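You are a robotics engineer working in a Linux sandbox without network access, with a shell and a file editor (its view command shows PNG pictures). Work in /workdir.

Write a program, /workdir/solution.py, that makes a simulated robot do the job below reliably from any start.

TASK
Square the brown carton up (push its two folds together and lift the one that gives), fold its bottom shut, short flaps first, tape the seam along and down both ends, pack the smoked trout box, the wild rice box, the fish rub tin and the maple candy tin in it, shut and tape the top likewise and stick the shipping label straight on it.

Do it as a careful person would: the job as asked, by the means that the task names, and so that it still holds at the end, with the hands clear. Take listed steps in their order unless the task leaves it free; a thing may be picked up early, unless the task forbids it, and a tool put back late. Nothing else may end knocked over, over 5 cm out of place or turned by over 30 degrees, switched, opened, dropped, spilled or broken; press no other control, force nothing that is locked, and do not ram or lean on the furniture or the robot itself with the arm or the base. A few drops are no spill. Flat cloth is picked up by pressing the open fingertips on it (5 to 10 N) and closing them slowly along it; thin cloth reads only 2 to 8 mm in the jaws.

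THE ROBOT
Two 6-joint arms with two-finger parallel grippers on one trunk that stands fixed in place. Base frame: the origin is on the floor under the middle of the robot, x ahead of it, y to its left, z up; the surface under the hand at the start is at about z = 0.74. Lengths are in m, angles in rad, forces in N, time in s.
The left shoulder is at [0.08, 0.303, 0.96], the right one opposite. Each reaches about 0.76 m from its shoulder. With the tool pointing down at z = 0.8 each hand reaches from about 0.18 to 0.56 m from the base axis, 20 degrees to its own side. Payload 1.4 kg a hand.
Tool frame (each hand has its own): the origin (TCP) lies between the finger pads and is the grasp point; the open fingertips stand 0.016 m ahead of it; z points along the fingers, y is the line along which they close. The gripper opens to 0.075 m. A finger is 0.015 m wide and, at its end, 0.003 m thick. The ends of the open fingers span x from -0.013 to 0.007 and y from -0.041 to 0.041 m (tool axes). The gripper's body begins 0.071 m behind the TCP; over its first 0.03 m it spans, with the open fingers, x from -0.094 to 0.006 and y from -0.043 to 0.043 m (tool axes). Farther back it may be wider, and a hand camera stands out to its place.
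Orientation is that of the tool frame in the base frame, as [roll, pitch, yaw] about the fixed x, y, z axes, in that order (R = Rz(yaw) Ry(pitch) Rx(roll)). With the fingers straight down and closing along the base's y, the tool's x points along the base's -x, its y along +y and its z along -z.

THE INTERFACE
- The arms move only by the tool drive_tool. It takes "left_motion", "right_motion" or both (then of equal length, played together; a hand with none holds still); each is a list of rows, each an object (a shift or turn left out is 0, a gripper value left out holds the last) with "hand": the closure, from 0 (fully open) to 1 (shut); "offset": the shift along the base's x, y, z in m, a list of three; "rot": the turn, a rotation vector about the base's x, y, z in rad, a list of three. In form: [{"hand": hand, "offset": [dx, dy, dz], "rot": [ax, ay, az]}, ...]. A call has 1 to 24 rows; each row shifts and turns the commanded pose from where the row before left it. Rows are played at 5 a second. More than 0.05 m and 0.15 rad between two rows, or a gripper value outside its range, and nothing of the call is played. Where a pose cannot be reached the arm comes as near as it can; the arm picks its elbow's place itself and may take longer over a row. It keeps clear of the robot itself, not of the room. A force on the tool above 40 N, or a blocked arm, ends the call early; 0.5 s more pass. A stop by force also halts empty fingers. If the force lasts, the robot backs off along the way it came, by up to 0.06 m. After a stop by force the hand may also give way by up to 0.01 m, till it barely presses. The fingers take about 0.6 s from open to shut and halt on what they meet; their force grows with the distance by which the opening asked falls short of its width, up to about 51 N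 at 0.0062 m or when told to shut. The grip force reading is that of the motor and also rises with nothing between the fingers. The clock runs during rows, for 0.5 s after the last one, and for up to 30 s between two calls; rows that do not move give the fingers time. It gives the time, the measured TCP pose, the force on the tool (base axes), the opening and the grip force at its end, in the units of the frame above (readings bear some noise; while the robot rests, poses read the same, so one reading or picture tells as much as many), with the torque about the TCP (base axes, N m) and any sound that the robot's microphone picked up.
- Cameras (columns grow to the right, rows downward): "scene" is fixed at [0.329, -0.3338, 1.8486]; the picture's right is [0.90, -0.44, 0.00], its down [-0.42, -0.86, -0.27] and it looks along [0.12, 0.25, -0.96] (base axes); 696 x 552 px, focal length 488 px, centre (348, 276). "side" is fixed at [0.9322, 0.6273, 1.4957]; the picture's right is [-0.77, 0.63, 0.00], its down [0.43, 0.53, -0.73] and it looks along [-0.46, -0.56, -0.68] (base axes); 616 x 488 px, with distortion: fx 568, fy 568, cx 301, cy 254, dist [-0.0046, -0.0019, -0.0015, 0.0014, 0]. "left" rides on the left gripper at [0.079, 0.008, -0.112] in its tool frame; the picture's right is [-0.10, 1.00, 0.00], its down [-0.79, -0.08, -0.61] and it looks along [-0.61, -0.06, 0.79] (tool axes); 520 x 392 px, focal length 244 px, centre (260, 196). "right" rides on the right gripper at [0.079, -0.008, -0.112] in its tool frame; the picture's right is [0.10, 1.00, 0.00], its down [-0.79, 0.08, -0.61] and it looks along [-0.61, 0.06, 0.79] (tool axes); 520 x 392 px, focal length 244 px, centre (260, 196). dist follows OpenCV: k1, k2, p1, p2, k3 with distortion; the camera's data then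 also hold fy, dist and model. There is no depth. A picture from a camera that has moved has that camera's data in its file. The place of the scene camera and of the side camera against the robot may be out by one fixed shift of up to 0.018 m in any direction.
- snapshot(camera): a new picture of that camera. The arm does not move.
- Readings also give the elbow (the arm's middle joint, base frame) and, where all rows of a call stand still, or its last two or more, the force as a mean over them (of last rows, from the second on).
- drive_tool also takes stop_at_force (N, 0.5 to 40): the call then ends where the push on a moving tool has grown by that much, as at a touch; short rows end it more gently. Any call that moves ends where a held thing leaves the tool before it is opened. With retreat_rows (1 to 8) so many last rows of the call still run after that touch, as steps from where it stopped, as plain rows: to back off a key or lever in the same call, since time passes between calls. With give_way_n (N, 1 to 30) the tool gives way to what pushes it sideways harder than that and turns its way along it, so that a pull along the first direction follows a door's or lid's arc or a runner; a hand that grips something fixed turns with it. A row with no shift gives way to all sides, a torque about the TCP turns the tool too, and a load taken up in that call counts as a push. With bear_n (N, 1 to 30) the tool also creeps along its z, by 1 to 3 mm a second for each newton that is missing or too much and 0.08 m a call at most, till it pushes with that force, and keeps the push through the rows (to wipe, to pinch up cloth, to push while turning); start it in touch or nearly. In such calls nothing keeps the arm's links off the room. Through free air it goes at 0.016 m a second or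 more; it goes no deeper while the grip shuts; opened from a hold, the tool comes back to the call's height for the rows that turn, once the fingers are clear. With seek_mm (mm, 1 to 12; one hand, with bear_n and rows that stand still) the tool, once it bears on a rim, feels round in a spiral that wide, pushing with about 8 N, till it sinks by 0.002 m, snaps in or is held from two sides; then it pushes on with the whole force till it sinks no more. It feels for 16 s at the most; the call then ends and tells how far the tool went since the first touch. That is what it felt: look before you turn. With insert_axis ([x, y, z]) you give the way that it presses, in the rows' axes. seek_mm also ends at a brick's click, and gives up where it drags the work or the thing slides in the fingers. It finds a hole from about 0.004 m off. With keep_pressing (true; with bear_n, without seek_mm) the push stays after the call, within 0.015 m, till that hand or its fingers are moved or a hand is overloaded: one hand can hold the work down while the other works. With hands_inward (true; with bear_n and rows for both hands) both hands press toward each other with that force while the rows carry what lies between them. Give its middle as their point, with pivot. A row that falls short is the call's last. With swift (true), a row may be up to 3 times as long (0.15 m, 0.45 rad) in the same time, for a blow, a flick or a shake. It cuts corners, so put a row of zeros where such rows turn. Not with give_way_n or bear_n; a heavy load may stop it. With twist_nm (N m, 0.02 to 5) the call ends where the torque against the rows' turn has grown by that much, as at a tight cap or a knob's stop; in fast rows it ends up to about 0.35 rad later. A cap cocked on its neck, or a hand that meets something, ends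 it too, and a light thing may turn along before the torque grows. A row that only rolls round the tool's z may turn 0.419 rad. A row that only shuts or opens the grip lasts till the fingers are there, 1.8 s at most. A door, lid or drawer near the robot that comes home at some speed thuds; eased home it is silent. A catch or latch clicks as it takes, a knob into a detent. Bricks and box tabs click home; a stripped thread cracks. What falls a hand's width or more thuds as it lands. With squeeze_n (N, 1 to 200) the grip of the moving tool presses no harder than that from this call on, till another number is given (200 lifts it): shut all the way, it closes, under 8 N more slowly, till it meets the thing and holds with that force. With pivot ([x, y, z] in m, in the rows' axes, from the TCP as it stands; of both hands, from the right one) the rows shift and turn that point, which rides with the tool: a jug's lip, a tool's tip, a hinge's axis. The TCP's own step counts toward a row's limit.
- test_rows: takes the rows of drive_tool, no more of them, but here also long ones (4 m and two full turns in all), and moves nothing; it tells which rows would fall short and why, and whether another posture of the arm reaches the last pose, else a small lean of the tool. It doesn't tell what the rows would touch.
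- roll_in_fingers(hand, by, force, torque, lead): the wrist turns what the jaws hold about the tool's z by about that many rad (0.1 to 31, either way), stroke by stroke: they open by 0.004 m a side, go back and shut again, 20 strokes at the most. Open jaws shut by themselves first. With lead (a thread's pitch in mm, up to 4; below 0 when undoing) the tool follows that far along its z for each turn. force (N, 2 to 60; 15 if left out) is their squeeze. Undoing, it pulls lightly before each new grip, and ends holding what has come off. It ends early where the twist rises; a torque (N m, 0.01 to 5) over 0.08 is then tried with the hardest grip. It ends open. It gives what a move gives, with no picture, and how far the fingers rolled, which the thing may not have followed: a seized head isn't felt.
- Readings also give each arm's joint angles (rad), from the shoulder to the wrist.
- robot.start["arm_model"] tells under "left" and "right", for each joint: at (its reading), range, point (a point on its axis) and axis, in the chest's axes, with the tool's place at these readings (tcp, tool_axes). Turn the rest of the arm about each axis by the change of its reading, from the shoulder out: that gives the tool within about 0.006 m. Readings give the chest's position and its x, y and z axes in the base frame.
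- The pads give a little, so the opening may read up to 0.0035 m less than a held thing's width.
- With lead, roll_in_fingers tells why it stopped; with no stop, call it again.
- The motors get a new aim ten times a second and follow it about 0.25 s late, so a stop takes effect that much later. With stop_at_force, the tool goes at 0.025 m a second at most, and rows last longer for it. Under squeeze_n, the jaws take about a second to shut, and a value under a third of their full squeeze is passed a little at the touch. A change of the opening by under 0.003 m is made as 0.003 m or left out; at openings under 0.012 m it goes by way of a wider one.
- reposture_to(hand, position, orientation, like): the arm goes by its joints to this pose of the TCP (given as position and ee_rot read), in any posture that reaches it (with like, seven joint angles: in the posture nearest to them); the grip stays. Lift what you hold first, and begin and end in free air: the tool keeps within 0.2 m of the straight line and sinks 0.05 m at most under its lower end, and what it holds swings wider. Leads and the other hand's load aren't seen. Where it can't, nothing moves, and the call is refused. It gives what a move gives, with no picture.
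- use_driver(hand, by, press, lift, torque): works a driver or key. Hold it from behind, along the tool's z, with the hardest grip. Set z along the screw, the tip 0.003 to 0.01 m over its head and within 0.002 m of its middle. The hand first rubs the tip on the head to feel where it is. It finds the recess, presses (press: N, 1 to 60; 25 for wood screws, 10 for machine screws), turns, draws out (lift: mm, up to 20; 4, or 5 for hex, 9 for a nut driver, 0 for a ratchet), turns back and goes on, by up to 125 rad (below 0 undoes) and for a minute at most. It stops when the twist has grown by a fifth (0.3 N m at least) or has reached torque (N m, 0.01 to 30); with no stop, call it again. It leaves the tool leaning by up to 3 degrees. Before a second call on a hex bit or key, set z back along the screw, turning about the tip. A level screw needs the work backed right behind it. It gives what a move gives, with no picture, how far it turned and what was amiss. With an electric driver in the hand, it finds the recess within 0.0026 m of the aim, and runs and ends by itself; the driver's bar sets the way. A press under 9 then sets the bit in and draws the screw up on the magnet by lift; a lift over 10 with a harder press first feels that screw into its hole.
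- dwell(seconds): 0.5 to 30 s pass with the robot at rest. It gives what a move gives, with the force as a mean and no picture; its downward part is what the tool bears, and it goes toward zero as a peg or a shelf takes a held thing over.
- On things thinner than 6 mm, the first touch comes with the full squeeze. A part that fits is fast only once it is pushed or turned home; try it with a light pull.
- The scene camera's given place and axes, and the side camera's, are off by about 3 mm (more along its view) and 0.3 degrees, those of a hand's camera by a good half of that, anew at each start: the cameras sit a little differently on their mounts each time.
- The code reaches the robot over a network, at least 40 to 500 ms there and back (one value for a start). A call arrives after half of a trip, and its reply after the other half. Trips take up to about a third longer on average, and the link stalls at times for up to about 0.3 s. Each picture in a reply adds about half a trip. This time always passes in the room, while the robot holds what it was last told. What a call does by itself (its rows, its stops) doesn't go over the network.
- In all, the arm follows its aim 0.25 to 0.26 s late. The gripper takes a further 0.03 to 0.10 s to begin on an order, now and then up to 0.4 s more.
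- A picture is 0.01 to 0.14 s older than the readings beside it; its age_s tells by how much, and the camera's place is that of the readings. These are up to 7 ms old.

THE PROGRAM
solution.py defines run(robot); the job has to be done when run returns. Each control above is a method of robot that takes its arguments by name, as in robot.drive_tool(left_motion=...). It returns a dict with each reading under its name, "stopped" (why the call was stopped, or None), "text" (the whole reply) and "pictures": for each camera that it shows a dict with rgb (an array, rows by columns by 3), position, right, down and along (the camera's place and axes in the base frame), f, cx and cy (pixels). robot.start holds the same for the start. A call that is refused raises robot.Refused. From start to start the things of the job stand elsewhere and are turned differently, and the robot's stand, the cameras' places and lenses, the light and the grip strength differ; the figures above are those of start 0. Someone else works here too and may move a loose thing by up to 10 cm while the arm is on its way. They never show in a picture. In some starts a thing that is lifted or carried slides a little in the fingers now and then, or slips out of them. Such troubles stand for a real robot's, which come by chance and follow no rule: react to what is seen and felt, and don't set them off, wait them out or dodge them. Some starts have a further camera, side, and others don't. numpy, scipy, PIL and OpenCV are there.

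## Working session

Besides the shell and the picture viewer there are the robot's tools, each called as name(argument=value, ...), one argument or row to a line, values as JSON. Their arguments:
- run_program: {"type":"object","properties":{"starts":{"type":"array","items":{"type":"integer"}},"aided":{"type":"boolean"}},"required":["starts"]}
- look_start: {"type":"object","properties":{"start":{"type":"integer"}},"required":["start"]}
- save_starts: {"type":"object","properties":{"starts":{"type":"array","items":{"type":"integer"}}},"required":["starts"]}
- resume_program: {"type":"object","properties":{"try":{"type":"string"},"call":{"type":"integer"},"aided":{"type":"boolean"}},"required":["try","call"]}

Start 0 reads:
time: 0.0
left_position: [0.3492, 0.3613, 0.9555]
left_ee_rot: [3.135, -0.005, 3.131]
left_contact_force: [-0.4, 0.1, -0.4]
left_wrist_torque: [0.04, 0.02, 0.02]
left_grip_width: 0.0751
left_grasp_force: 0.2
left_joint angles: [-0.176, 0.262, 0.0, 1.627, 1.257, 1.58, -0.187]
left_elbow: [0.147, 0.3151, 1.2148]
right_position: [0.2699, -0.0478, 0.956]
right_ee_rot: [3.142, 0.009, -3.137]
right_contact_force: [-0.1, -0.9, -1.2]
right_wrist_torque: [0.01, -0.01, 0.0]
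right_grip_width: 0.0751
right_grasp_force: 0.1
right_joint angles: [0.785, 0.326, 0.0, 1.538, 1.271, 1.576, 0.78]
right_elbow: [0.1339, -0.226, 1.21]
chest position: [0.0001, -0.0, 0.9599]
chest axes: [[1.0, 0.0004, 0.0], [-0.0004, 1.0, 0.0], [0.0, 0.0, 1.0]]
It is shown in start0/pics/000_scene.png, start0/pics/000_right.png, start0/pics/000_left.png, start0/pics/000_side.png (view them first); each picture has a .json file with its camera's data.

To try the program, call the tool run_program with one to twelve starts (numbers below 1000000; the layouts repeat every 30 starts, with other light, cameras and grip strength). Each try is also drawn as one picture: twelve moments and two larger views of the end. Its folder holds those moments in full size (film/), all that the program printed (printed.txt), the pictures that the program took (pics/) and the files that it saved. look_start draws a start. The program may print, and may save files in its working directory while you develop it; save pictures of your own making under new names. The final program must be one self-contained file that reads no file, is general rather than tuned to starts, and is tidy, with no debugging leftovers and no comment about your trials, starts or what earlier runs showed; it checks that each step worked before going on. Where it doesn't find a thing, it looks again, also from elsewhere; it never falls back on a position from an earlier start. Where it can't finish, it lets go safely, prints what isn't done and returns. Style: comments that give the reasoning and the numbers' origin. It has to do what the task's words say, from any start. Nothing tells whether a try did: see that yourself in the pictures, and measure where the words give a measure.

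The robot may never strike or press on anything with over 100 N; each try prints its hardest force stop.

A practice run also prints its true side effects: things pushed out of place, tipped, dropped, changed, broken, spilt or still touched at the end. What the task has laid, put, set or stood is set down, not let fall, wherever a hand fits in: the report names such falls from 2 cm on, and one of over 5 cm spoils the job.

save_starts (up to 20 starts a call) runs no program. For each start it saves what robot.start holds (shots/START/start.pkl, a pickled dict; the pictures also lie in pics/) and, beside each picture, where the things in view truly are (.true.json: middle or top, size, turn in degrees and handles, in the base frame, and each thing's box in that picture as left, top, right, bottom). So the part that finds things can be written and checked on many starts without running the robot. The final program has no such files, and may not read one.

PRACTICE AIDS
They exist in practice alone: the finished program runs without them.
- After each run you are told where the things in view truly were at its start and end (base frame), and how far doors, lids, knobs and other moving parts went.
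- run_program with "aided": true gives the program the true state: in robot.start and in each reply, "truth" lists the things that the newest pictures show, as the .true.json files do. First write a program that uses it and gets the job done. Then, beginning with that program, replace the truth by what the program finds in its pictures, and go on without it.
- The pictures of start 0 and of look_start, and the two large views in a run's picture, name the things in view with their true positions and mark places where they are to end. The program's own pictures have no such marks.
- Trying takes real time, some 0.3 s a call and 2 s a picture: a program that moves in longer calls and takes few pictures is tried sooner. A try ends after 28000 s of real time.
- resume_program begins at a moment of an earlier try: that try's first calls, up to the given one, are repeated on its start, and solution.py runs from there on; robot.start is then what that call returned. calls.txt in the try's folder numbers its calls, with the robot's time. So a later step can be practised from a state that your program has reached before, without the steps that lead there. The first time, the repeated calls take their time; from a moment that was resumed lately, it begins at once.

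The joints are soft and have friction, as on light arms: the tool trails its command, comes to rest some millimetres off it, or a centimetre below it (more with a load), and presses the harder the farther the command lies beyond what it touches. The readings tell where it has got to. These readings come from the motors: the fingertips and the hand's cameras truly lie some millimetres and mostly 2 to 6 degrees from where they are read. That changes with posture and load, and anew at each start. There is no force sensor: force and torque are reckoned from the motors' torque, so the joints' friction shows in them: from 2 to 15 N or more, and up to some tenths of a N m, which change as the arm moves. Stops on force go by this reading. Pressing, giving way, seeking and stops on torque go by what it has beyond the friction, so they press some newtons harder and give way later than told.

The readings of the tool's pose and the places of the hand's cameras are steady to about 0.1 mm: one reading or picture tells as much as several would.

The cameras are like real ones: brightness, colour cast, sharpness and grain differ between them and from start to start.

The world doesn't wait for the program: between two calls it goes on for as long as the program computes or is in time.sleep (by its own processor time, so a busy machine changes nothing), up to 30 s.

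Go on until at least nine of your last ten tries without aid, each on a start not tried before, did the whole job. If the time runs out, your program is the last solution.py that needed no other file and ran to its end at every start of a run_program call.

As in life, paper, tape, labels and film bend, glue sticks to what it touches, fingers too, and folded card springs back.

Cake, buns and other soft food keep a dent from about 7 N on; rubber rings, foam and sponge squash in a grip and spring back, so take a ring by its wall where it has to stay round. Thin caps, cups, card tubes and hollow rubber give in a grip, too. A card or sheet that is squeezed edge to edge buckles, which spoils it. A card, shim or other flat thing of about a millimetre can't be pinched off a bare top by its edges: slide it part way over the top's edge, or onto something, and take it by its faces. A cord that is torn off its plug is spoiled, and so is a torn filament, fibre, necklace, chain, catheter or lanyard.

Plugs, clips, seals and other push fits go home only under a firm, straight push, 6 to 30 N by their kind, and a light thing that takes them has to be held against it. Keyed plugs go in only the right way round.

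```bash
cd /workdir; ls -laR . | head -50; nproc; free -g; python3 -V; cat start0/pics/*.json
```

```text
.:
total 16
drwxr-xr-x  4 agent agent 4096 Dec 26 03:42 .
drwxr-xr-x 22 root  root  4096 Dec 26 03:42 ..
drwxr-xr-x  2 agent agent 4096 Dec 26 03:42 pics
drwxr-xr-x  3 agent agent 4096 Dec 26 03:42 start0

./pics:
total 8
drwxr-xr-x 2 agent agent 4096 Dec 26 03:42 .
drwxr-xr-x 4 agent agent 4096 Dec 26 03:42 ..

./start0:
total 12
drwxr-xr-x 3 agent agent 4096 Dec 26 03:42 .
drwxr-xr-x 4 agent agent 4096 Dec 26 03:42 ..
drwxr-xr-x 2 agent agent 4096 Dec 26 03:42 pics

./start0/pics:
total 1692
drwxr-xr-x 2 agent agent   4096 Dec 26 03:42 .
drwxr-xr-x 3 agent agent   4096 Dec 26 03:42 ..
-rw-r--r-- 1 agent agent    197 Jan  1  1970 000_left.json
-rw-r--r-- 1 agent agent 317745 Jan  1  1970 000_left.png
-rw-r--r-- 1 agent agent    195 Jan  1  1970 000_right.json
-rw-r--r-- 1 agent agent 283052 Jan  1  1970 000_right.png
-rw-r--r-- 1 agent agent    198 Jan  1  1970 000_scene.json
-rw-r--r-- 1 agent agent 566888 Jan  1  1970 000_scene.png
-rw-r--r-- 1 agent agent    277 Jan  1  1970 000_side.json
-rw-r--r-- 1 agent agent 531954 Jan  1  1970 000_side.png
2
               total        used        free      shared  buff/cache   available
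Mem:               3           0           3           0           0           3
Swap:              0           0           0
Python 3.13.15
{"position": [0.2707, 0.3686, 1.0671], "right": [0.108, 0.9941, 0.0081], "down": [0.7881, -0.0906, 0.6088], "along": [0.606, -0.0594, -0.7933], "f": 243.8, "cx": 260.0, "cy": 196.0, "age_s": 0.017}{"position": [0.1903, -0.0552, 1.0664], "right": [-0.103, 0.9947, 0.0002], "down": [0.7804, 0.0807, 0.62], "along": [0.6166, 0.064, -0.7846], "f": 243.8, "cx": 260.0, "cy": 196.0, "age_s": 0.046}{"position": [0.329, -0.3338, 1.8486], "right": [0.8987, -0.4386, 0.0], "down": [-0.4218, -0.8642, -0.2744], "along": [0.1204, 0.2466, -0.9616], "f": 488.1, "cx": 348.0, "cy": 276.0, "age_s": 0.127}{"position": [0.9322, 0.6273, 1.4957], "right": [-0.7726, 0.6348, 0.0], "down": [0.4338, 0.528, -0.7301], "along": [-0.4635, -0.5641, -0.6833], "f": 568.0, "cx": 301.0, "cy": 254.0, "fy": 568.0, "dist": [-0.0046, -0.0019, -0.0015, 0.0014, 0], "model": "radial", "age_s": 0.082}
```

View /workdir/start0/pics/000_scene.png

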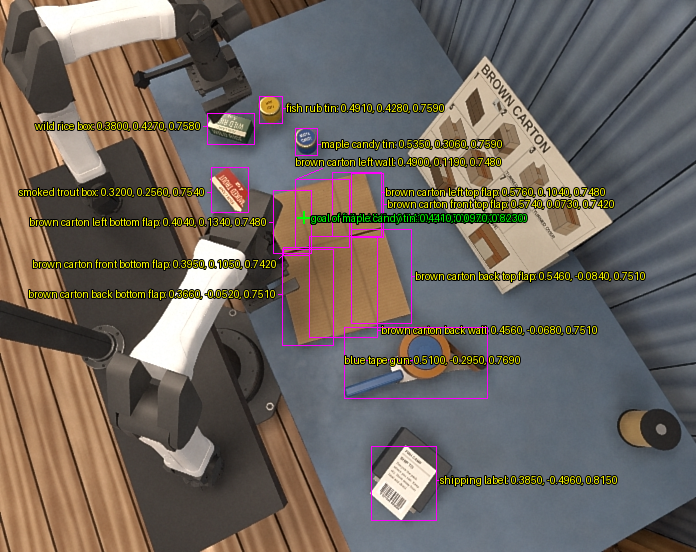

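View /workdir/start0/pics/000_side.png

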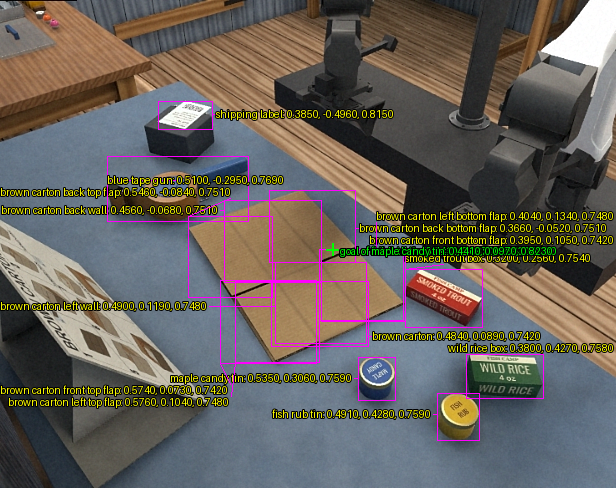

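View /workdir/start0/pics/000_left.png

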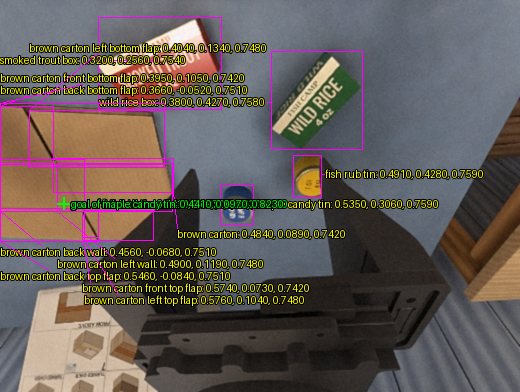

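View /workdir/start0/pics/000_right.png

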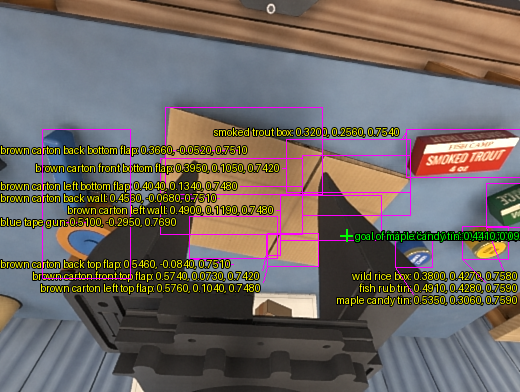

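save_starts(
  starts=[0,1,2,3,4,5,6,7,8,9,10,11,12,13,14,15,16,17,18,19],
)

```text
shots/0: start.pkl, pics/000_scene.true.json, pics/000_right.true.json, pics/000_left.true.json, pics/000_side.true.json
shots/1: start.pkl, pics/000_scene.true.json, pics/000_right.true.json, pics/000_left.true.json, pics/000_side.true.json
shots/2: start.pkl, pics/000_scene.true.json, pics/000_right.true.json, pics/000_left.true.json, pics/000_side.true.json
shots/3: start.pkl, pics/000_scene.true.json, pics/000_right.true.json, pics/000_left.true.json, pics/000_side.true.json
shots/4: start.pkl, pics/000_scene.true.json, pics/000_right.true.json, pics/000_left.true.json, pics/000_side.true.json
shots/5: start.pkl, pics/000_scene.true.json, pics/000_right.true.json, pics/000_left.true.json, pics/000_side.true.json
shots/6: start.pkl, pics/000_scene.true.json, pics/000_right.true.json, pics/000_left.true.json, pics/000_side.true.json
shots/7: start.pkl, pics/000_scene.true.json, pics/000_right.true.json, pics/000_left.true.json, pics/000_side.true.json
shots/8: start.pkl, pics/000_scene.true.json, pics/000_right.true.json, pics/000_left.true.json, pics/000_side.true.json
shots/9: start.pkl, pics/000_scene.true.json, pics/000_right.true.json, pics/000_left.true.json, pics/000_side.true.json
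shots/10: start.pkl, pics/000_scene.true.json, pics/000_right.true.json, pics/000_left.true.json, pics/000_side.true.json
shots/11: start.pkl, pics/000_scene.true.json, pics/000_right.true.json, pics/000_left.true.json, pics/000_side.true.json
shots/12: start.pkl, pics/000_scene.true.json, pics/000_right.true.json, pics/000_left.true.json, pics/000_side.true.json
shots/13: start.pkl, pics/000_scene.true.json, pics/000_right.true.json, pics/000_left.true.json, pics/000_side.true.json
shots/14: start.pkl, pics/000_scene.true.json, pics/000_right.true.json, pics/000_left.true.json, pics/000_side.true.json
shots/15: start.pkl, pics/000_scene.true.json, pics/000_right.true.json, pics/000_left.true.json, pics/000_side.true.json
shots/16: start.pkl, pics/000_scene.true.json, pics/000_right.true.json, pics/000_left.true.json, pics/000_side.true.json
shots/17: start.pkl, pics/000_scene.true.json, pics/000_right.true.json, pics/000_left.true.json, pics/000_side.true.json
shots/18: start.pkl, pics/000_scene.true.json, pics/000_right.true.json, pics/000_left.true.json, pics/000_side.true.json
shots/19: start.pkl, pics/000_scene.true.json, pics/000_right.true.json, pics/000_left.true.json, pics/000_side.true.json
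```

```bash
cd /workdir; ls shots shots/0 shots/0/*; cat shots/0/pics/*scene*.true.json
```

```text
shots/0/start.pkl

shots:
0
1
10
11
12
13
14
15
16
17
18
19
2
3
4
5
6
7
8
9

shots/0:
pics
start.pkl

shots/0/pics:
000_left.json
000_left.png
000_left.true.json
000_right.json
000_right.png
000_right.true.json
000_scene.json
000_scene.png
000_scene.true.json
000_side.json
000_side.png
000_side.true.json
{"time_s": 0.0, "things": [{"name": "brown carton", "centre": [0.484, 0.089, 0.742], "size": [0.22, 0.101, 0.004], "yaw": -100.0, "tilt": 0, "foot_top_z": [0.74, 0.743]}, {"name": "smoked trout box", "centre": [0.32, 0.256, 0.754], "size": [0.12, 0.052, 0.028], "yaw": 103.0, "tilt": 0, "foot_top_z": [0.74, 0.768], "box": [211, 167, 248, 212]}, {"name": "brown carton inside", "top": [0.441, 0.097, 0.823], "size": [0.208, 0.148], "yaw": -100.0}, {"name": "wild rice box", "centre": [0.38, 0.427, 0.758], "size": [0.1, 0.05, 0.036], "yaw": 137.0, "tilt": 0, "foot_top_z": [0.74, 0.776], "box": [207, 113, 254, 144]}, {"name": "fish rub tin", "centre": [0.491, 0.428, 0.759], "size": [0.053, 0.053, 0.039], "yaw": 173.0, "tilt": 0, "foot_top_z": [0.74, 0.779], "box": [259, 96, 282, 123]}, {"name": "maple candy tin", "centre": [0.535, 0.306, 0.759], "size": [0.053, 0.053, 0.039], "yaw": -6.0, "tilt": 0, "foot_top_z": [0.74, 0.779], "box": [295, 128, 317, 155]}, {"name": "shipping label", "centre": [0.385, -0.496, 0.815], "size": [0.076, 0.114, 0.0], "yaw": -65.0, "tilt": 0, "foot_top_z": [0.814, 0.816], "box": [371, 446, 436, 520]}, {"name": "brown carton back bottom flap", "centre": [0.366, -0.052, 0.751], "handles": [[0.328, -0.082, 0.751]], "moves": "turns", "axis": [-0.18, -0.98, 0.0], "pivot": [0.407, -0.059, 0.751], "now": 0.0, "shut_open": [90.0, 0.0], "box": [282, 249, 333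, 345]}, {"name": "brown carton back wall", "centre": [0.456, -0.068, 0.751], "moves": "turns", "axis": [-0.98, 0.18, 0.0], "pivot": [0.437, -0.176, 0.749], "now": 178.0, "shut_open": [90.0, 0.0], "box": [309, 236, 377, 337]}, {"name": "brown carton front bottom flap", "centre": [0.395, 0.105, 0.742], "handles": [[0.369, 0.146, 0.742]], "moves": "turns", "axis": [0.18, 0.98, 0.0], "pivot": [0.435, 0.098, 0.742], "now": 0.0, "shut_open": [90.0, 0.0], "box": [283, 247, 309, 255]}, {"name": "brown carton left bottom flap", "centre": [0.404, 0.134, 0.748], "handles": [[0.367, 0.115, 0.749]], "moves": "turns", "axis": [-0.18, -0.98, 0.03], "pivot": [0.444, 0.127, 0.748], "now": 0.0, "shut_open": [90.0, 0.0], "box": [273, 190, 311, 253]}, {"name": "brown carton left wall", "centre": [0.49, 0.119, 0.748], "moves": "turns", "axis": [-0.98, 0.18, 0.0], "pivot": [0.476, 0.04, 0.749], "now": 2.0, "shut_open": [90.0, 0.0], "box": [295, 179, 349, 247]}, {"name": "brown carton back top flap", "centre": [0.546, -0.084, 0.751], "handles": [[0.578, -0.09, 0.751]], "moves": "turns", "axis": [0.18, 0.98, 0.0], "pivot": [0.506, -0.077, 0.751], "now": 0.0, "shut_open": [90.0, 0.0], "box": [351, 229, 411, 323]}, {"name": "brown carton front top flap", "centre": [0.574, 0.073, 0.742], "handles": [[0.606, 0.068, 0.742]], "moves": "turns", "axis": [-0.18, -0.98, 0.0], "pivot": [0.534, 0.08, 0.742], "now": 0.0, "shut_open": [90.0, 0.0], "box": [351, 173, 383, 237]}, {"name": "brown carton left top flap", "centre": [0.576, 0.104, 0.748], "handles": [[0.608, 0.098, 0.748]], "moves": "turns", "axis": [0.18, 0.98, -0.03], "pivot": [0.536, 0.111, 0.748], "now": 0.0, "shut_open": [90.0, 0.0], "box": [332, 172, 381, 236]}, {"name": "blue tape gun", "centre": [0.51, -0.295, 0.769], "size": [0.307, 0.125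, 0.058], "yaw": -8.0, "tilt": 0, "foot_top_z": [0.74, 0.798], "handles": [[0.415, -0.299, 0.769]], "box": [344, 327, 487, 398]}]}
```

```bash
cd /workdir; python3 -c "
import pickle,json
s=pickle.load(open('shots/0/start.pkl','rb'))
for k,v in s.items():
    if k=='pictures':
        for c,p in v.items(): print(c,{a:(b.shape if a=='rgb' else b) for a,b in p.items()})
    else: print(k,repr(v))
"
python3 -c "
import json
for i in range(20):
    t=json.load(open(f'/workdir/shots/{i}/pics/000_scene.true.json'))
    print(i, json.load(open(f'/workdir/shots/{i}/pics/000_scene.json')))
    for x in t['things']:
        if 'size' in x: print('   ',x['name'],x.get('centre',x.get('top')),x['size'],x['yaw'],x.get('foot_top_z'),x.get('handles'))
"; pip list 2>/dev/null
```

```text
stopped None
text 'time: 0.0\nleft_position: [0.3492, 0.3613, 0.9555]\nleft_ee_rot: [3.135, -0.005, 3.131]\nleft_contact_force: [-0.4, 0.1, -0.4]\nleft_wrist_torque: [0.04, 0.02, 0.02]\nleft_grip_width: 0.0751\nleft_grasp_force: 0.2\nleft_joint angles: [-0.176, 0.262, 0.0, 1.627, 1.257, 1.58, -0.187]\nleft_elbow: [0.147, 0.3151, 1.2148]\nright_position: [0.2699, -0.0478, 0.956]\nright_ee_rot: [3.142, 0.009, -3.137]\nright_contact_force: [-0.1, -0.9, -1.2]\nright_wrist_torque: [0.01, -0.01, 0.0]\nright_grip_width: 0.0751\nright_grasp_force: 0.1\nright_joint angles: [0.785, 0.326, 0.0, 1.538, 1.271, 1.576, 0.78]\nright_elbow: [0.1339, -0.226, 1.21]\nchest position: [0.0001, -0.0, 0.9599]\nchest axes: [[1.0, 0.0004, 0.0], [-0.0004, 1.0, 0.0], [0.0, 0.0, 1.0]]'
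time 0.0
left_position [0.3492, 0.3613, 0.9555]
left_ee_rot [3.135, -0.005, 3.131]
left_contact_force [-0.4, 0.1, -0.4]
left_wrist_torque [0.04, 0.02, 0.02]
left_grip_width 0.0751
left_grasp_force 0.2
left_joint angles [-0.176, 0.262, 0.0, 1.627, 1.257, 1.58, -0.187]
left_elbow [0.147, 0.3151, 1.2148]
right_position [0.2699, -0.0478, 0.956]
right_ee_rot [3.142, 0.009, -3.137]
right_contact_force [-0.1, -0.9, -1.2]
right_wrist_torque [0.01, -0.01, 0.0]
right_grip_width 0.0751
right_grasp_force 0.1
right_joint angles [0.785, 0.326, 0.0, 1.538, 1.271, 1.576, 0.78]
right_elbow [0.1339, -0.226, 1.21]
chest position [0.0001, -0.0, 0.9599]
chest axes [[1.0, 0.0004, 0.0], [-0.0004, 1.0, 0.0], [0.0, 0.0, 1.0]]
scene {'position': array([ 0.329 , -0.3338,  1.8486]), 'right': array([ 0.8987, -0.4386,  0.    ]), 'down': array([-0.4218, -0.8642, -0.2744]), 'along': array([ 0.1204,  0.2466, -0.9616]), 'f': 488.1, 'cx': 348.0, 'cy': 276.0, 'age_s': 0.127, 'rgb': (552, 696, 3)}
right {'position': array([ 0.1903, -0.0552,  1.0664]), 'right': array([-1.030e-01,  9.947e-01,  2.000e-04]), 'down': array([0.7804, 0.0807, 0.62  ]), 'along': array([ 0.6166,  0.064 , -0.7846]), 'f': 243.8, 'cx': 260.0, 'cy': 196.0, 'age_s': 0.046, 'rgb': (392, 520, 3)}
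left {'position': array([0.2707, 0.3686, 1.0671]), 'right': array([0.108 , 0.9941, 0.0081]), 'down': array([ 0.7881, -0.0906,  0.6088]), 'along': array([ 0.606 , -0.0594, -0.7933]), 'f': 243.8, 'cx': 260.0, 'cy': 196.0, 'age_s': 0.017, 'rgb': (392, 520, 3)}
side {'position': array([0.9322, 0.6273, 1.4957]), 'right': array([-0.7726,  0.6348,  0.    ]), 'down': array([ 0.4338,  0.528 , -0.7301]), 'along': array([-0.4635, -0.5641, -0.6833]), 'f': 568.0, 'cx': 301.0, 'cy': 254.0, 'fy': 568.0, 'dist': array([-0.0046, -0.0019, -0.0015,  0.0014,  0.    ]), 'model': 'radial', 'age_s': 0.082, 'rgb': (488, 616, 3)}
arm_model {'left': {'at': [-0.17593, 0.2611, 0.0, 1.62682, 1.25681, 1.579, -0.1871], 'range': [[-2.58309, 3.01942], [-1.53589, 2.05949], [0.0, 0.0], [0.03491, 3.05433], [-1.53589, 1.53589], [0.03491, 3.10669], [-2.05949, 2.05949]], 'point': [[0.06, 0.3, -0.0409], [0.0797, 0.3035, 0.0], [0.0797, 0.3035, 0.0], [0.1468, 0.3154, 0.2551], [0.3944, 0.3594, 0.2357], [0.4331, 0.3663, 0.1616], [0.394, 0.3597, 0.1264]], 'axis': [[0.0, 0.0, -1.0], [-0.175, 0.9846, 0.0], [0.0, 0.0, 0.0], [-0.175, 0.9846, 0.0], [-0.175, 0.9846, 0.0], [0.9846, 0.175, -0.0031], [0.0045, -0.0076, 1.0]], 'slides': [False, False, False, False, False, False, False], 'tcp': [0.3494, 0.3612, -0.0044], 'tool_axes': [[-0.9999, 0.0111, 0.0045], [0.0111, 0.9999, 0.0075], [-0.0045, 0.0076, -1.0]]}, 'right': {'at': [0.78522, 0.32585, 0.0, 1.53851, 1.27112, 1.57673, 0.78051], 'range': [[-2.58309, 3.01942], [-1.53589, 2.05949], [0.0, 0.0], [0.03491, 3.05433], [-1.53589, 1.53589], [0.03491, 3.10669], [-2.05949, 2.05949]], 'point': [[0.06, -0.3, -0.0409], [0.0741, -0.2858, 0.0], [0.0741, -0.2858, 0.0], [0.1339, -0.2261, 0.2501], [0.312, -0.048, 0.2367], [0.3403, -0.0198, 0.1629], [0.3127, -0.0477, 0.1274]], 'axis': [[0.0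, 0.0, 1.0], [-0.707, 0.7072, 0.0], [0.0, 0.0, 0.0], [-0.707, 0.7072, 0.0], [-0.707, 0.7072, 0.0], [-0.7072, -0.707, -0.0062], [0.0086, 0.0002, -1.0]], 'slides': [False, False, False, False, False, False, False], 'tcp': [0.2698, -0.0479, -0.004], 'tool_axes': [[-1.0, -0.0047, -0.0086], [-0.0047, 1.0, 0.0001], [0.0086, 0.0002, -1.0]]}}
0 {'position': [0.329, -0.3338, 1.8486], 'right': [0.8987, -0.4386, 0.0], 'down': [-0.4218, -0.8642, -0.2744], 'along': [0.1204, 0.2466, -0.9616], 'f': 488.1, 'cx': 348.0, 'cy': 276.0, 'age_s': 0.127}
    brown carton [0.484, 0.089, 0.742] [0.22, 0.101, 0.004] -100.0 [0.74, 0.743] None
    smoked trout box [0.32, 0.256, 0.754] [0.12, 0.052, 0.028] 103.0 [0.74, 0.768] None
    brown carton inside [0.441, 0.097, 0.823] [0.208, 0.148] -100.0 None None
    wild rice box [0.38, 0.427, 0.758] [0.1, 0.05, 0.036] 137.0 [0.74, 0.776] None
    fish rub tin [0.491, 0.428, 0.759] [0.053, 0.053, 0.039] 173.0 [0.74, 0.779] None
    maple candy tin [0.535, 0.306, 0.759] [0.053, 0.053, 0.039] -6.0 [0.74, 0.779] None
    shipping label [0.385, -0.496, 0.815] [0.076, 0.114, 0.0] -65.0 [0.814, 0.816] None
    blue tape gun [0.51, -0.295, 0.769] [0.307, 0.125, 0.058] -8.0 [0.74, 0.798] [[0.415, -0.299, 0.769]]
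1 {'position': [0.2393, 0.1808, 1.8853], 'right': [-0.7416, -0.6709, 0.0], 'down': [-0.6534, 0.7222, -0.227], 'along': [0.1523, -0.1683, -0.9739], 'f': 547.8, 'cx': 348.0, 'cy': 276.0, 'age_s': 0.067}
    brown carton [0.499, -0.005, 0.742] [0.22, 0.101, 0.004] -125.0 [0.74, 0.743] None
    smoked trout box [0.35, 0.322, 0.754] [0.12, 0.052, 0.028] -91.0 [0.74, 0.768] None
    brown carton inside [0.462, 0.02, 0.823] [0.208, 0.148] -125.0 None None
    wild rice box [0.446, 0.196, 0.758] [0.1, 0.05, 0.036] 177.0 [0.74, 0.776] None
    fish rub tin [0.564, 0.247, 0.759] [0.053, 0.053, 0.039] -124.0 [0.74, 0.779] None
    maple candy tin [0.447, 0.302, 0.759] [0.053, 0.053, 0.039] -160.0 [0.74, 0.779] None
    shipping label [0.434, -0.541, 0.815] [0.076, 0.114, 0.0] -64.0 [0.814, 0.816] None
    blue tape gun [0.521, -0.344, 0.769] [0.307, 0.125, 0.058] -10.0 [0.74, 0.798] [[0.426, -0.345, 0.769]]
2 {'position': [0.1521, -0.1286, 1.8946], 'right': [0.3747, -0.9272, 0.0], 'down': [-0.8803, -0.3557, -0.314], 'along': [0.2911, 0.1176, -0.9494], 'f': 502.0, 'cx': 348.0, 'cy': 276.0, 'age_s': 0.03}
    brown carton [0.442, -0.006, 0.742] [0.22, 0.101, 0.004] -77.0 [0.74, 0.743] None
    smoked trout box [0.325, 0.241, 0.754] [0.12, 0.052, 0.028] 119.0 [0.74, 0.768] None
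    brown carton inside [0.399, -0.016, 0.823] [0.208, 0.148] -77.0 None None
    wild rice box [0.462, 0.411, 0.758] [0.1, 0.05, 0.036] 36.0 [0.74, 0.776] None
    fish rub tin [0.47, 0.194, 0.759] [0.053, 0.053, 0.039] 95.0 [0.74, 0.779] None
    maple candy tin [0.607, 0.275, 0.759] [0.053, 0.053, 0.039] 88.0 [0.74, 0.779] None
    shipping label [0.552, -0.555, 0.815] [0.076, 0.114, 0.0] -110.0 [0.814, 0.816] None
    blue tape gun [0.405, -0.379, 0.769] [0.307, 0.125, 0.058] 1.0 [0.74, 0.798] [[0.312, -0.398, 0.769]]
    label feeder [0.577, -0.564, 0.777] [0.12, 0.118, 0.075] -110.0 [0.74, 0.815] None
3 {'position': [0.1228, 0.2989, 1.8473], 'right': [-0.3825, -0.924, 0.0], 'down': [-0.8769, 0.363, -0.315], 'along': [0.2911, -0.1205, -0.9491], 'f': 632.2, 'cx': 348.0, 'cy': 276.0, 'age_s': 0.042}
    brown carton [0.33, 0.155, 0.742] [0.22, 0.101, 0.004] -81.0 [0.74, 0.743] None
    smoked trout box [0.346, 0.468, 0.754] [0.12, 0.052, 0.028] 93.0 [0.74, 0.768] None
    brown carton inside [0.286, 0.148, 0.823] [0.208, 0.148] -81.0 None None
    wild rice box [0.483, 0.363, 0.758] [0.1, 0.05, 0.036] -87.0 [0.74, 0.776] None
    fish rub tin [0.586, 0.361, 0.759] [0.053, 0.053, 0.039] -23.0 [0.74, 0.779] None
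    maple candy tin [0.469, 0.506, 0.759] [0.053, 0.053, 0.039] 66.0 [0.74, 0.779] None
    shipping label [0.55, -0.364, 0.815] [0.076, 0.114, 0.0] -86.0 [0.814, 0.816] None
    blue tape gun [0.43, -0.203, 0.769] [0.307, 0.125, 0.058] 1.0 [0.74, 0.798] [[0.337, -0.222, 0.769]]
4 {'position': [0.2537, 0.0599, 1.9312], 'right': [0.0379, -0.9993, 0.0], 'down': [-0.9799, -0.0372, -0.1959], 'along': [0.1957, 0.0074, -0.9806], 'f': 523.9, 'cx': 348.0, 'cy': 276.0, 'age_s': 0.025}
    brown carton [0.456, 0.113, 0.742] [0.22, 0.101, 0.004] -69.0 [0.74, 0.743] None
    smoked trout box [0.378, 0.35, 0.754] [0.12, 0.052, 0.028] -134.0 [0.74, 0.768] None
    brown carton inside [0.414, 0.097, 0.823] [0.208, 0.148] -69.0 None None
    wild rice box [0.607, 0.438, 0.758] [0.1, 0.05, 0.036] 165.0 [0.74, 0.776] None
    fish rub tin [0.671, 0.315, 0.759] [0.053, 0.053, 0.039] 22.0 [0.74, 0.779] None
    maple candy tin [0.566, 0.336, 0.759] [0.053, 0.053, 0.039] 69.0 [0.74, 0.779] None
    shipping label [0.581, -0.513, 0.815] [0.076, 0.114, 0.0] -94.0 [0.814, 0.816] None
5 {'position': [0.1907, 0.2199, 1.8129], 'right': [-0.722, -0.6919, 0.0], 'down': [-0.6656, 0.6946, -0.2729], 'along': [0.1888, -0.1971, -0.962], 'f': 521.6, 'cx': 348.0, 'cy': 276.0, 'age_s': 0.109}
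    smoked trout box [0.314, 0.424, 0.754] [0.12, 0.052, 0.028] 12.0 [0.74, 0.768] None
    brown carton inside [0.455, 0.157, 0.823] [0.208, 0.148] -103.0 None None
    wild rice box [0.476, 0.348, 0.758] [0.1, 0.05, 0.036] -121.0 [0.74, 0.776] None
    fish rub tin [0.322, 0.285, 0.759] [0.053, 0.053, 0.039] -102.0 [0.74, 0.779] None
    maple candy tin [0.31, 0.178, 0.759] [0.053, 0.053, 0.039] -116.0 [0.74, 0.779] None
    shipping label [0.365, -0.429, 0.815] [0.076, 0.114, 0.0] -109.0 [0.814, 0.816] None
    blue tape gun [0.431, -0.237, 0.769] [0.307, 0.125, 0.058] 3.0 [0.74, 0.798] [[0.338, -0.26, 0.769]]
6 {'position': [0.0984, 0.2593, 1.8253], 'right': [-0.4477, -0.8942, 0.0], 'down': [-0.8481, 0.4246, -0.3169], 'along': [0.2834, -0.1419, -0.9485], 'f': 588.3, 'cx': 348.0, 'cy': 276.0, 'age_s': 0.082}
    brown carton [0.468, 0.098, 0.742] [0.22, 0.101, 0.004] -81.0 [0.74, 0.743] None
    smoked trout box [0.306, 0.443, 0.754] [0.12, 0.052, 0.028] -101.0 [0.74, 0.768] None
    brown carton inside [0.424, 0.09, 0.823] [0.208, 0.148] -81.0 None None
    wild rice box [0.491, 0.323, 0.758] [0.1, 0.05, 0.036] 97.0 [0.74, 0.776] None
    fish rub tin [0.423, 0.432, 0.759] [0.053, 0.053, 0.039] 29.0 [0.74, 0.779] None
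    maple candy tin [0.53, 0.439, 0.759] [0.053, 0.053, 0.039] -96.0 [0.74, 0.779] None
    shipping label [0.374, -0.471, 0.815] [0.076, 0.114, 0.0] -88.0 [0.814, 0.816] None
    blue tape gun [0.432, -0.274, 0.769] [0.307, 0.125, 0.058] 22.0 [0.74, 0.798] [[0.352, -0.324, 0.769]]
7 {'position': [0.228, 0.2347, 1.8543], 'right': [-0.7345, -0.6786, 0.0], 'down': [-0.6567, 0.7108, -0.2521], 'along': [0.1711, -0.1851, -0.9677], 'f': 575.3, 'cx': 348.0, 'cy': 276.0, 'age_s': 0.133}
    brown carton [0.429, 0.0, 0.742] [0.22, 0.101, 0.004] -81.0 [0.74, 0.743] None
    smoked trout box [0.351, 0.425, 0.754] [0.12, 0.052, 0.028] -100.0 [0.74, 0.768] None
    brown carton inside [0.385, -0.006, 0.823] [0.208, 0.148] -81.0 None None
    wild rice box [0.614, 0.388, 0.758] [0.1, 0.05, 0.036] 32.0 [0.74, 0.776] None
    fish rub tin [0.291, 0.184, 0.759] [0.053, 0.053, 0.039] -152.0 [0.74, 0.779] None
    maple candy tin [0.405, 0.288, 0.759] [0.053, 0.053, 0.039] 40.0 [0.74, 0.779] None
    shipping label [0.381, -0.528, 0.815] [0.076, 0.114, 0.0] -74.0 [0.814, 0.816] None
8 {'position': [0.1225, -0.0483, 1.846], 'right': [-0.2544, -0.9671, 0.0], 'down': [-0.942, 0.2478, -0.2264], 'along': [0.219, -0.0576, -0.974], 'f': 638.5, 'cx': 348.0, 'cy': 276.0, 'age_s': 0.042}
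    brown carton [0.382, -0.035, 0.742] [0.22, 0.101, 0.004] -119.0 [0.74, 0.745] None
    smoked trout box [0.355, 0.341, 0.754] [0.12, 0.052, 0.028] 151.0 [0.74, 0.768] None
    brown carton inside [0.342, -0.014, 0.824] [0.208, 0.148] -119.0 None None
    wild rice box [0.301, 0.182, 0.758] [0.1, 0.05, 0.036] 172.0 [0.74, 0.776] None
    fish rub tin [0.456, 0.207, 0.759] [0.053, 0.053, 0.039] -176.0 [0.74, 0.779] None
    maple candy tin [0.538, 0.138, 0.759] [0.053, 0.053, 0.039] 142.0 [0.74, 0.779] None
    shipping label [0.325, -0.566, 0.815] [0.076, 0.114, 0.0] -110.0 [0.814, 0.816] None
    blue tape gun [0.424, -0.328, 0.769] [0.307, 0.125, 0.058] -6.0 [0.74, 0.798] [[0.329, -0.336, 0.769]]
9 {'position': [0.2705, 0.3359, 1.8016], 'right': [-0.7514, -0.6598, 0.0], 'down': [-0.6401, 0.7289, -0.2427], 'along': [0.1601, -0.1823, -0.9701], 'f': 460.5, 'cx': 348.0, 'cy': 276.0, 'age_s': 0.053}
    smoked trout box [0.494, 0.433, 0.754] [0.12, 0.052, 0.028] 149.0 [0.74, 0.768] None
    brown carton inside [0.414, 0.105, 0.823] [0.208, 0.148] -108.0 None None
    wild rice box [0.677, 0.39, 0.758] [0.1, 0.05, 0.036] -89.0 [0.74, 0.776] None
    fish rub tin [0.527, 0.288, 0.759] [0.053, 0.053, 0.039] 164.0 [0.74, 0.779] None
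    maple candy tin [0.344, 0.409, 0.759] [0.053, 0.053, 0.039] -23.0 [0.74, 0.779] None
    shipping label [0.437, -0.427, 0.815] [0.076, 0.114, 0.0] -93.0 [0.814, 0.816] None
10 {'position': [0.3163, -0.0262, 1.8538], 'right': [-0.0857, -0.9963, 0.0], 'down': [-0.9905, 0.0852, -0.108], 'along': [0.1076, -0.0093, -0.9942], 'f': 579.1, 'cx': 348.0, 'cy': 276.0, 'age_s': 0.039}
    brown carton [0.398, 0.083, 0.742] [0.22, 0.101, 0.004] -86.0 [0.74, 0.743] None
    smoked trout box [0.381, 0.377, 0.754] [0.12, 0.052, 0.028] 40.0 [0.74, 0.768] None
    brown carton inside [0.354, 0.08, 0.823] [0.208, 0.148] -86.0 None None
    wild rice box [0.443, 0.261, 0.758] [0.1, 0.05, 0.036] -160.0 [0.74, 0.776] None
    fish rub tin [0.597, 0.423, 0.759] [0.053, 0.053, 0.039] 168.0 [0.74, 0.779] None
    maple candy tin [0.632, 0.306, 0.759] [0.053, 0.053, 0.039] 35.0 [0.74, 0.779] None
    shipping label [0.397, -0.43, 0.815] [0.076, 0.114, 0.0] -128.0 [0.814, 0.816] None
    blue tape gun [0.547, -0.233, 0.769] [0.307, 0.125, 0.058] 3.0 [0.74, 0.798] [[0.455, -0.256, 0.769]]
11 {'position': [0.1791, 0.1206, 1.7616], 'right': [-0.6113, -0.7914, 0.0], 'down': [-0.7304, 0.5642, -0.3848], 'along': [0.3045, -0.2353, -0.923], 'f': 619.4, 'cx': 348.0, 'cy': 276.0, 'age_s': 0.119}
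    brown carton [0.405, -0.051, 0.742] [0.22, 0.101, 0.004] -86.0 [0.74, 0.743] None
    smoked trout box [0.433, 0.128, 0.754] [0.12, 0.052, 0.028] -162.0 [0.74, 0.768] None
    brown carton inside [0.36, -0.054, 0.823] [0.208, 0.148] -86.0 None None
    wild rice box [0.492, 0.255, 0.758] [0.1, 0.05, 0.036] 57.0 [0.74, 0.776] None
    fish rub tin [0.663, 0.203, 0.759] [0.053, 0.053, 0.039] -176.0 [0.74, 0.779] None
    maple candy tin [0.591, 0.055, 0.759] [0.053, 0.053, 0.039] -115.0 [0.74, 0.779] None
    shipping label [0.423, -0.573, 0.815] [0.076, 0.114, 0.0] -98.0 [0.814, 0.816] None
12 {'position': [0.5751, 0.1622, 2.1925], 'right': [-0.7019, 0.7123, 0.0], 'down': [0.7018, 0.6916, -0.1708], 'along': [-0.1217, -0.1199, -0.9853], 'f': 758.3, 'cx': 348.0, 'cy': 276.0, 'age_s': 0.052}
    brown carton [0.43, 0.05, 0.742] [0.22, 0.101, 0.004] -90.0 [0.74, 0.743] None
    smoked trout box [0.292, 0.349, 0.754] [0.12, 0.052, 0.028] 48.0 [0.74, 0.768] None
    brown carton inside [0.385, 0.05, 0.823] [0.208, 0.148] -90.0 None None
    wild rice box [0.604, 0.256, 0.758] [0.1, 0.05, 0.036] -47.0 [0.74, 0.776] None
    fish rub tin [0.402, 0.338, 0.759] [0.053, 0.053, 0.039] 66.0 [0.74, 0.779] None
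    maple candy tin [0.419, 0.21, 0.759] [0.053, 0.053, 0.039] -169.0 [0.74, 0.779] None
    shipping label [0.435, -0.48, 0.815] [0.076, 0.114, 0.0] -90.0 [0.814, 0.816] None
13 {'position': [-0.0024, -0.1401, 2.1896], 'right': [0.2409, -0.9706, 0.0], 'down': [-0.9219, -0.2288, -0.3127], 'along': [0.3035, 0.0753, -0.9498], 'f': 758.3, 'cx': 348.0, 'cy': 276.0, 'age_s': 0.101}
    brown carton [0.312, 0.102, 0.742] [0.22, 0.101, 0.004] -63.0 [0.74, 0.743] None
    smoked trout box [0.251, 0.348, 0.754] [0.12, 0.052, 0.028] -104.0 [0.74, 0.768] None
    brown carton inside [0.272, 0.082, 0.823] [0.208, 0.148] -63.0 None None
    wild rice box [0.362, 0.378, 0.758] [0.1, 0.05, 0.036] -118.0 [0.74, 0.776] None
    fish rub tin [0.48, 0.46, 0.759] [0.053, 0.053, 0.039] -114.0 [0.74, 0.779] None
    maple candy tin [0.536, 0.276, 0.759] [0.053, 0.053, 0.039] -4.0 [0.74, 0.779] None
    shipping label [0.328, -0.447, 0.815] [0.076, 0.114, 0.0] -62.0 [0.814, 0.816] None
    blue tape gun [0.415, -0.248, 0.769] [0.307, 0.125, 0.058] 3.0 [0.74, 0.798] [[0.323, -0.271, 0.769]]
14 {'position': [0.1056, -0.1403, 2.236], 'right': [0.3123, -0.95, 0.0], 'down': [-0.9084, -0.2986, -0.2926], 'along': [0.2779, 0.0914, -0.9562], 'f': 668.6, 'cx': 348.0, 'cy': 276.0, 'age_s': 0.051}
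    brown carton [0.477, 0.002, 0.742] [0.22, 0.101, 0.004] -85.0 [0.74, 0.743] None
    smoked trout box [0.508, 0.178, 0.754] [0.12, 0.052, 0.028] -6.0 [0.74, 0.768] None
    brown carton inside [0.433, -0.002, 0.823] [0.208, 0.148] -85.0 None None
    wild rice box [0.527, 0.309, 0.758] [0.1, 0.05, 0.036] -112.0 [0.74, 0.776] None
    fish rub tin [0.711, 0.177, 0.759] [0.053, 0.053, 0.039] -95.0 [0.74, 0.779] None
    maple candy tin [0.694, 0.022, 0.759] [0.053, 0.053, 0.039] 142.0 [0.74, 0.779] None
    shipping label [0.649, -0.559, 0.815] [0.076, 0.114, 0.0] -86.0 [0.814, 0.816] None
    blue tape gun [0.554, -0.342, 0.769] [0.307, 0.125, 0.058] -1.0 [0.74, 0.798] [[0.46, -0.357, 0.769]]
15 {'position': [0.5306, 0.1359, 1.9157], 'right': [-0.9842, 0.1771, 0.0], 'down': [0.1761, 0.9784, -0.1087], 'along': [-0.0192, -0.1069, -0.9941], 'f': 486.4, 'cx': 348.0, 'cy': 276.0, 'age_s': 0.095}
    smoked trout box [0.298, 0.294, 0.754] [0.12, 0.052, 0.028] 163.0 [0.74, 0.768] None
    brown carton inside [0.476, 0.157, 0.823] [0.208, 0.148] -77.0 None None
    wild rice box [0.45, 0.396, 0.758] [0.1, 0.05, 0.036] -53.0 [0.74, 0.776] None
    fish rub tin [0.434, 0.513, 0.759] [0.053, 0.053, 0.039] -20.0 [0.74, 0.779] None
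    maple candy tin [0.578, 0.346, 0.759] [0.053, 0.053, 0.039] 176.0 [0.74, 0.779] None
    shipping label [0.572, -0.449, 0.815] [0.076, 0.114, 0.0] -114.0 [0.814, 0.816] None
    blue tape gun [0.474, -0.266, 0.769] [0.307, 0.125, 0.058] 10.0 [0.74, 0.798] [[0.386, -0.3, 0.769]]
16 {'position': [0.1312, -0.2814, 1.7938], 'right': [0.7807, -0.6249, 0.0], 'down': [-0.5663, -0.7075, -0.4228], 'along': [0.2642, 0.3301, -0.9062], 'f': 758.3, 'cx': 348.0, 'cy': 276.0, 'age_s': 0.108}
    brown carton [0.38, 0.1, 0.742] [0.22, 0.101, 0.004] -90.0 [0.74, 0.743] None
    smoked trout box [0.27, 0.33, 0.754] [0.12, 0.052, 0.028] -87.0 [0.74, 0.768] None
    brown carton inside [0.335, 0.1, 0.823] [0.208, 0.148] -90.0 None None
    wild rice box [0.368, 0.288, 0.758] [0.1, 0.05, 0.036] 86.0 [0.74, 0.776] None
    fish rub tin [0.447, 0.401, 0.759] [0.053, 0.053, 0.039] 83.0 [0.74, 0.779] None
    maple candy tin [0.357, 0.432, 0.759] [0.053, 0.053, 0.039] 81.0 [0.74, 0.779] None
    shipping label [0.385, -0.43, 0.815] [0.076, 0.114, 0.0] -90.0 [0.814, 0.816] None
    label feeder [0.411, -0.43, 0.777] [0.12, 0.118, 0.075] -90.0 [0.74, 0.815] None
    blue tape gun [0.379, -0.27, 0.769] [0.307, 0.125, 0.058] 0.0 [0.74, 0.798] [[0.285, -0.287, 0.769]]
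17 {'position': [0.1801, 0.197, 2.1186], 'right': [-0.6502, -0.7598, 0.0], 'down': [-0.7291, 0.624, -0.2811], 'along': [0.2135, -0.1828, -0.9597], 'f': 758.3, 'cx': 348.0, 'cy': 276.0, 'age_s': 0.037}
    brown carton [0.48, 0.0, 0.742] [0.22, 0.101, 0.004] -90.0 [0.74, 0.743] None
    smoked trout box [0.364, 0.272, 0.754] [0.12, 0.052, 0.028] -78.0 [0.74, 0.768] None
    brown carton inside [0.435, 0.0, 0.823] [0.208, 0.148] -90.0 None None
    wild rice box [0.477, 0.293, 0.758] [0.1, 0.05, 0.036] 51.0 [0.74, 0.776] None
    fish rub tin [0.635, 0.278, 0.759] [0.053, 0.053, 0.039] 116.0 [0.74, 0.779] None
    maple candy tin [0.61, 0.19, 0.759] [0.053, 0.053, 0.039] 130.0 [0.74, 0.779] None
    shipping label [0.485, -0.53, 0.815] [0.076, 0.114, 0.0] -90.0 [0.814, 0.816] None
18 {'position': [0.1207, -0.2975, 1.8748], 'right': [0.6132, -0.7899, 0.0], 'down': [-0.7543, -0.5856, -0.2969], 'along': [0.2345, 0.1821, -0.9549], 'f': 578.7, 'cx': 348.0, 'cy': 276.0, 'age_s': 0.039}
    brown carton [0.497, -0.032, 0.742] [0.22, 0.101, 0.004] -91.0 [0.74, 0.743] None
    smoked trout box [0.296, 0.139, 0.754] [0.12, 0.052, 0.028] -22.0 [0.74, 0.768] None
    brown carton inside [0.452, -0.031, 0.823] [0.208, 0.148] -91.0 None None
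    wild rice box [0.43, 0.147, 0.758] [0.1, 0.05, 0.036] -95.0 [0.74, 0.776] None
    fish rub tin [0.504, 0.274, 0.759] [0.053, 0.053, 0.039] -51.0 [0.74, 0.779] None
    maple candy tin [0.534, 0.186, 0.759] [0.053, 0.053, 0.039] -112.0 [0.74, 0.779] None
    shipping label [0.367, -0.617, 0.815] [0.076, 0.114, 0.0] -50.0 [0.814, 0.816] None
    blue tape gun [0.452, -0.397, 0.769] [0.307, 0.125, 0.058] 9.0 [0.74, 0.798] [[0.362, -0.428, 0.769]]
19 {'position': [-0.0079, -0.1058, 1.8376], 'right': [0.2583, -0.9661, 0.0], 'down': [-0.8921, -0.2385, -0.3837], 'along': [0.3707, 0.0991, -0.9234], 'f': 635.4, 'cx': 348.0, 'cy': 276.0, 'age_s': 0.095}
    brown carton [0.298, 0.118, 0.742] [0.22, 0.101, 0.004] -74.0 [0.74, 0.743] None
    smoked trout box [0.236, 0.407, 0.754] [0.12, 0.052, 0.028] -85.0 [0.74, 0.768] None
    brown carton inside [0.256, 0.105, 0.823] [0.208, 0.148] -74.0 None None
    wild rice box [0.359, 0.424, 0.758] [0.1, 0.05, 0.036] 171.0 [0.74, 0.776] None
    fish rub tin [0.401, 0.308, 0.759] [0.053, 0.053, 0.039] -86.0 [0.74, 0.779] None
    maple candy tin [0.502, 0.335, 0.759] [0.053, 0.053, 0.039] -58.0 [0.74, 0.779] None
    shipping label [0.459, -0.416, 0.815] [0.076, 0.114, 0.0] -112.0 [0.814, 0.816] None
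    blue tape gun [0.369, -0.238, 0.769] [0.307, 0.125, 0.058] -6.0 [0.74, 0.798] [[0.274, -0.244, 0.769]]
```

```bash
cd /workdir; mkdir -p v; python3 -c "
import cv2,numpy as np
im=cv2.imread('shots/0/pics/000_scene.png')
cv2.imwrite('v/a.png',cv2.resize(im[40:310,400:630],None,fx=5,fy=5,interpolation=cv2.INTER_CUBIC))
ims=[cv2.imread(f'shots/{i}/pics/000_scene.png') for i in range(20)]
print([i.shape for i in ims])
ims=[cv2.resize(i,(696,552)) for i in ims]
cv2.imwrite('v/b.png',np.vstack([np.hstack(ims[r*3:r*3+3]) for r in range(2)]))
cv2.imwrite('v/c.png',np.vstack([np.hstack(ims[6+r*3:6+r*3+3]) for r in range(2)]))
"
```

```text
[(552, 696, 3), (552, 696, 3), (552, 696, 3), (552, 696, 3), (552, 696, 3), (552, 696, 3), (552, 696, 3), (552, 696, 3), (552, 696, 3), (552, 696, 3), (552, 696, 3), (552, 696, 3), (552, 696, 3), (552, 696, 3), (552, 696, 3), (552, 696, 3), (552, 696, 3), (552, 696, 3), (552, 696, 3), (552, 696, 3)]
```

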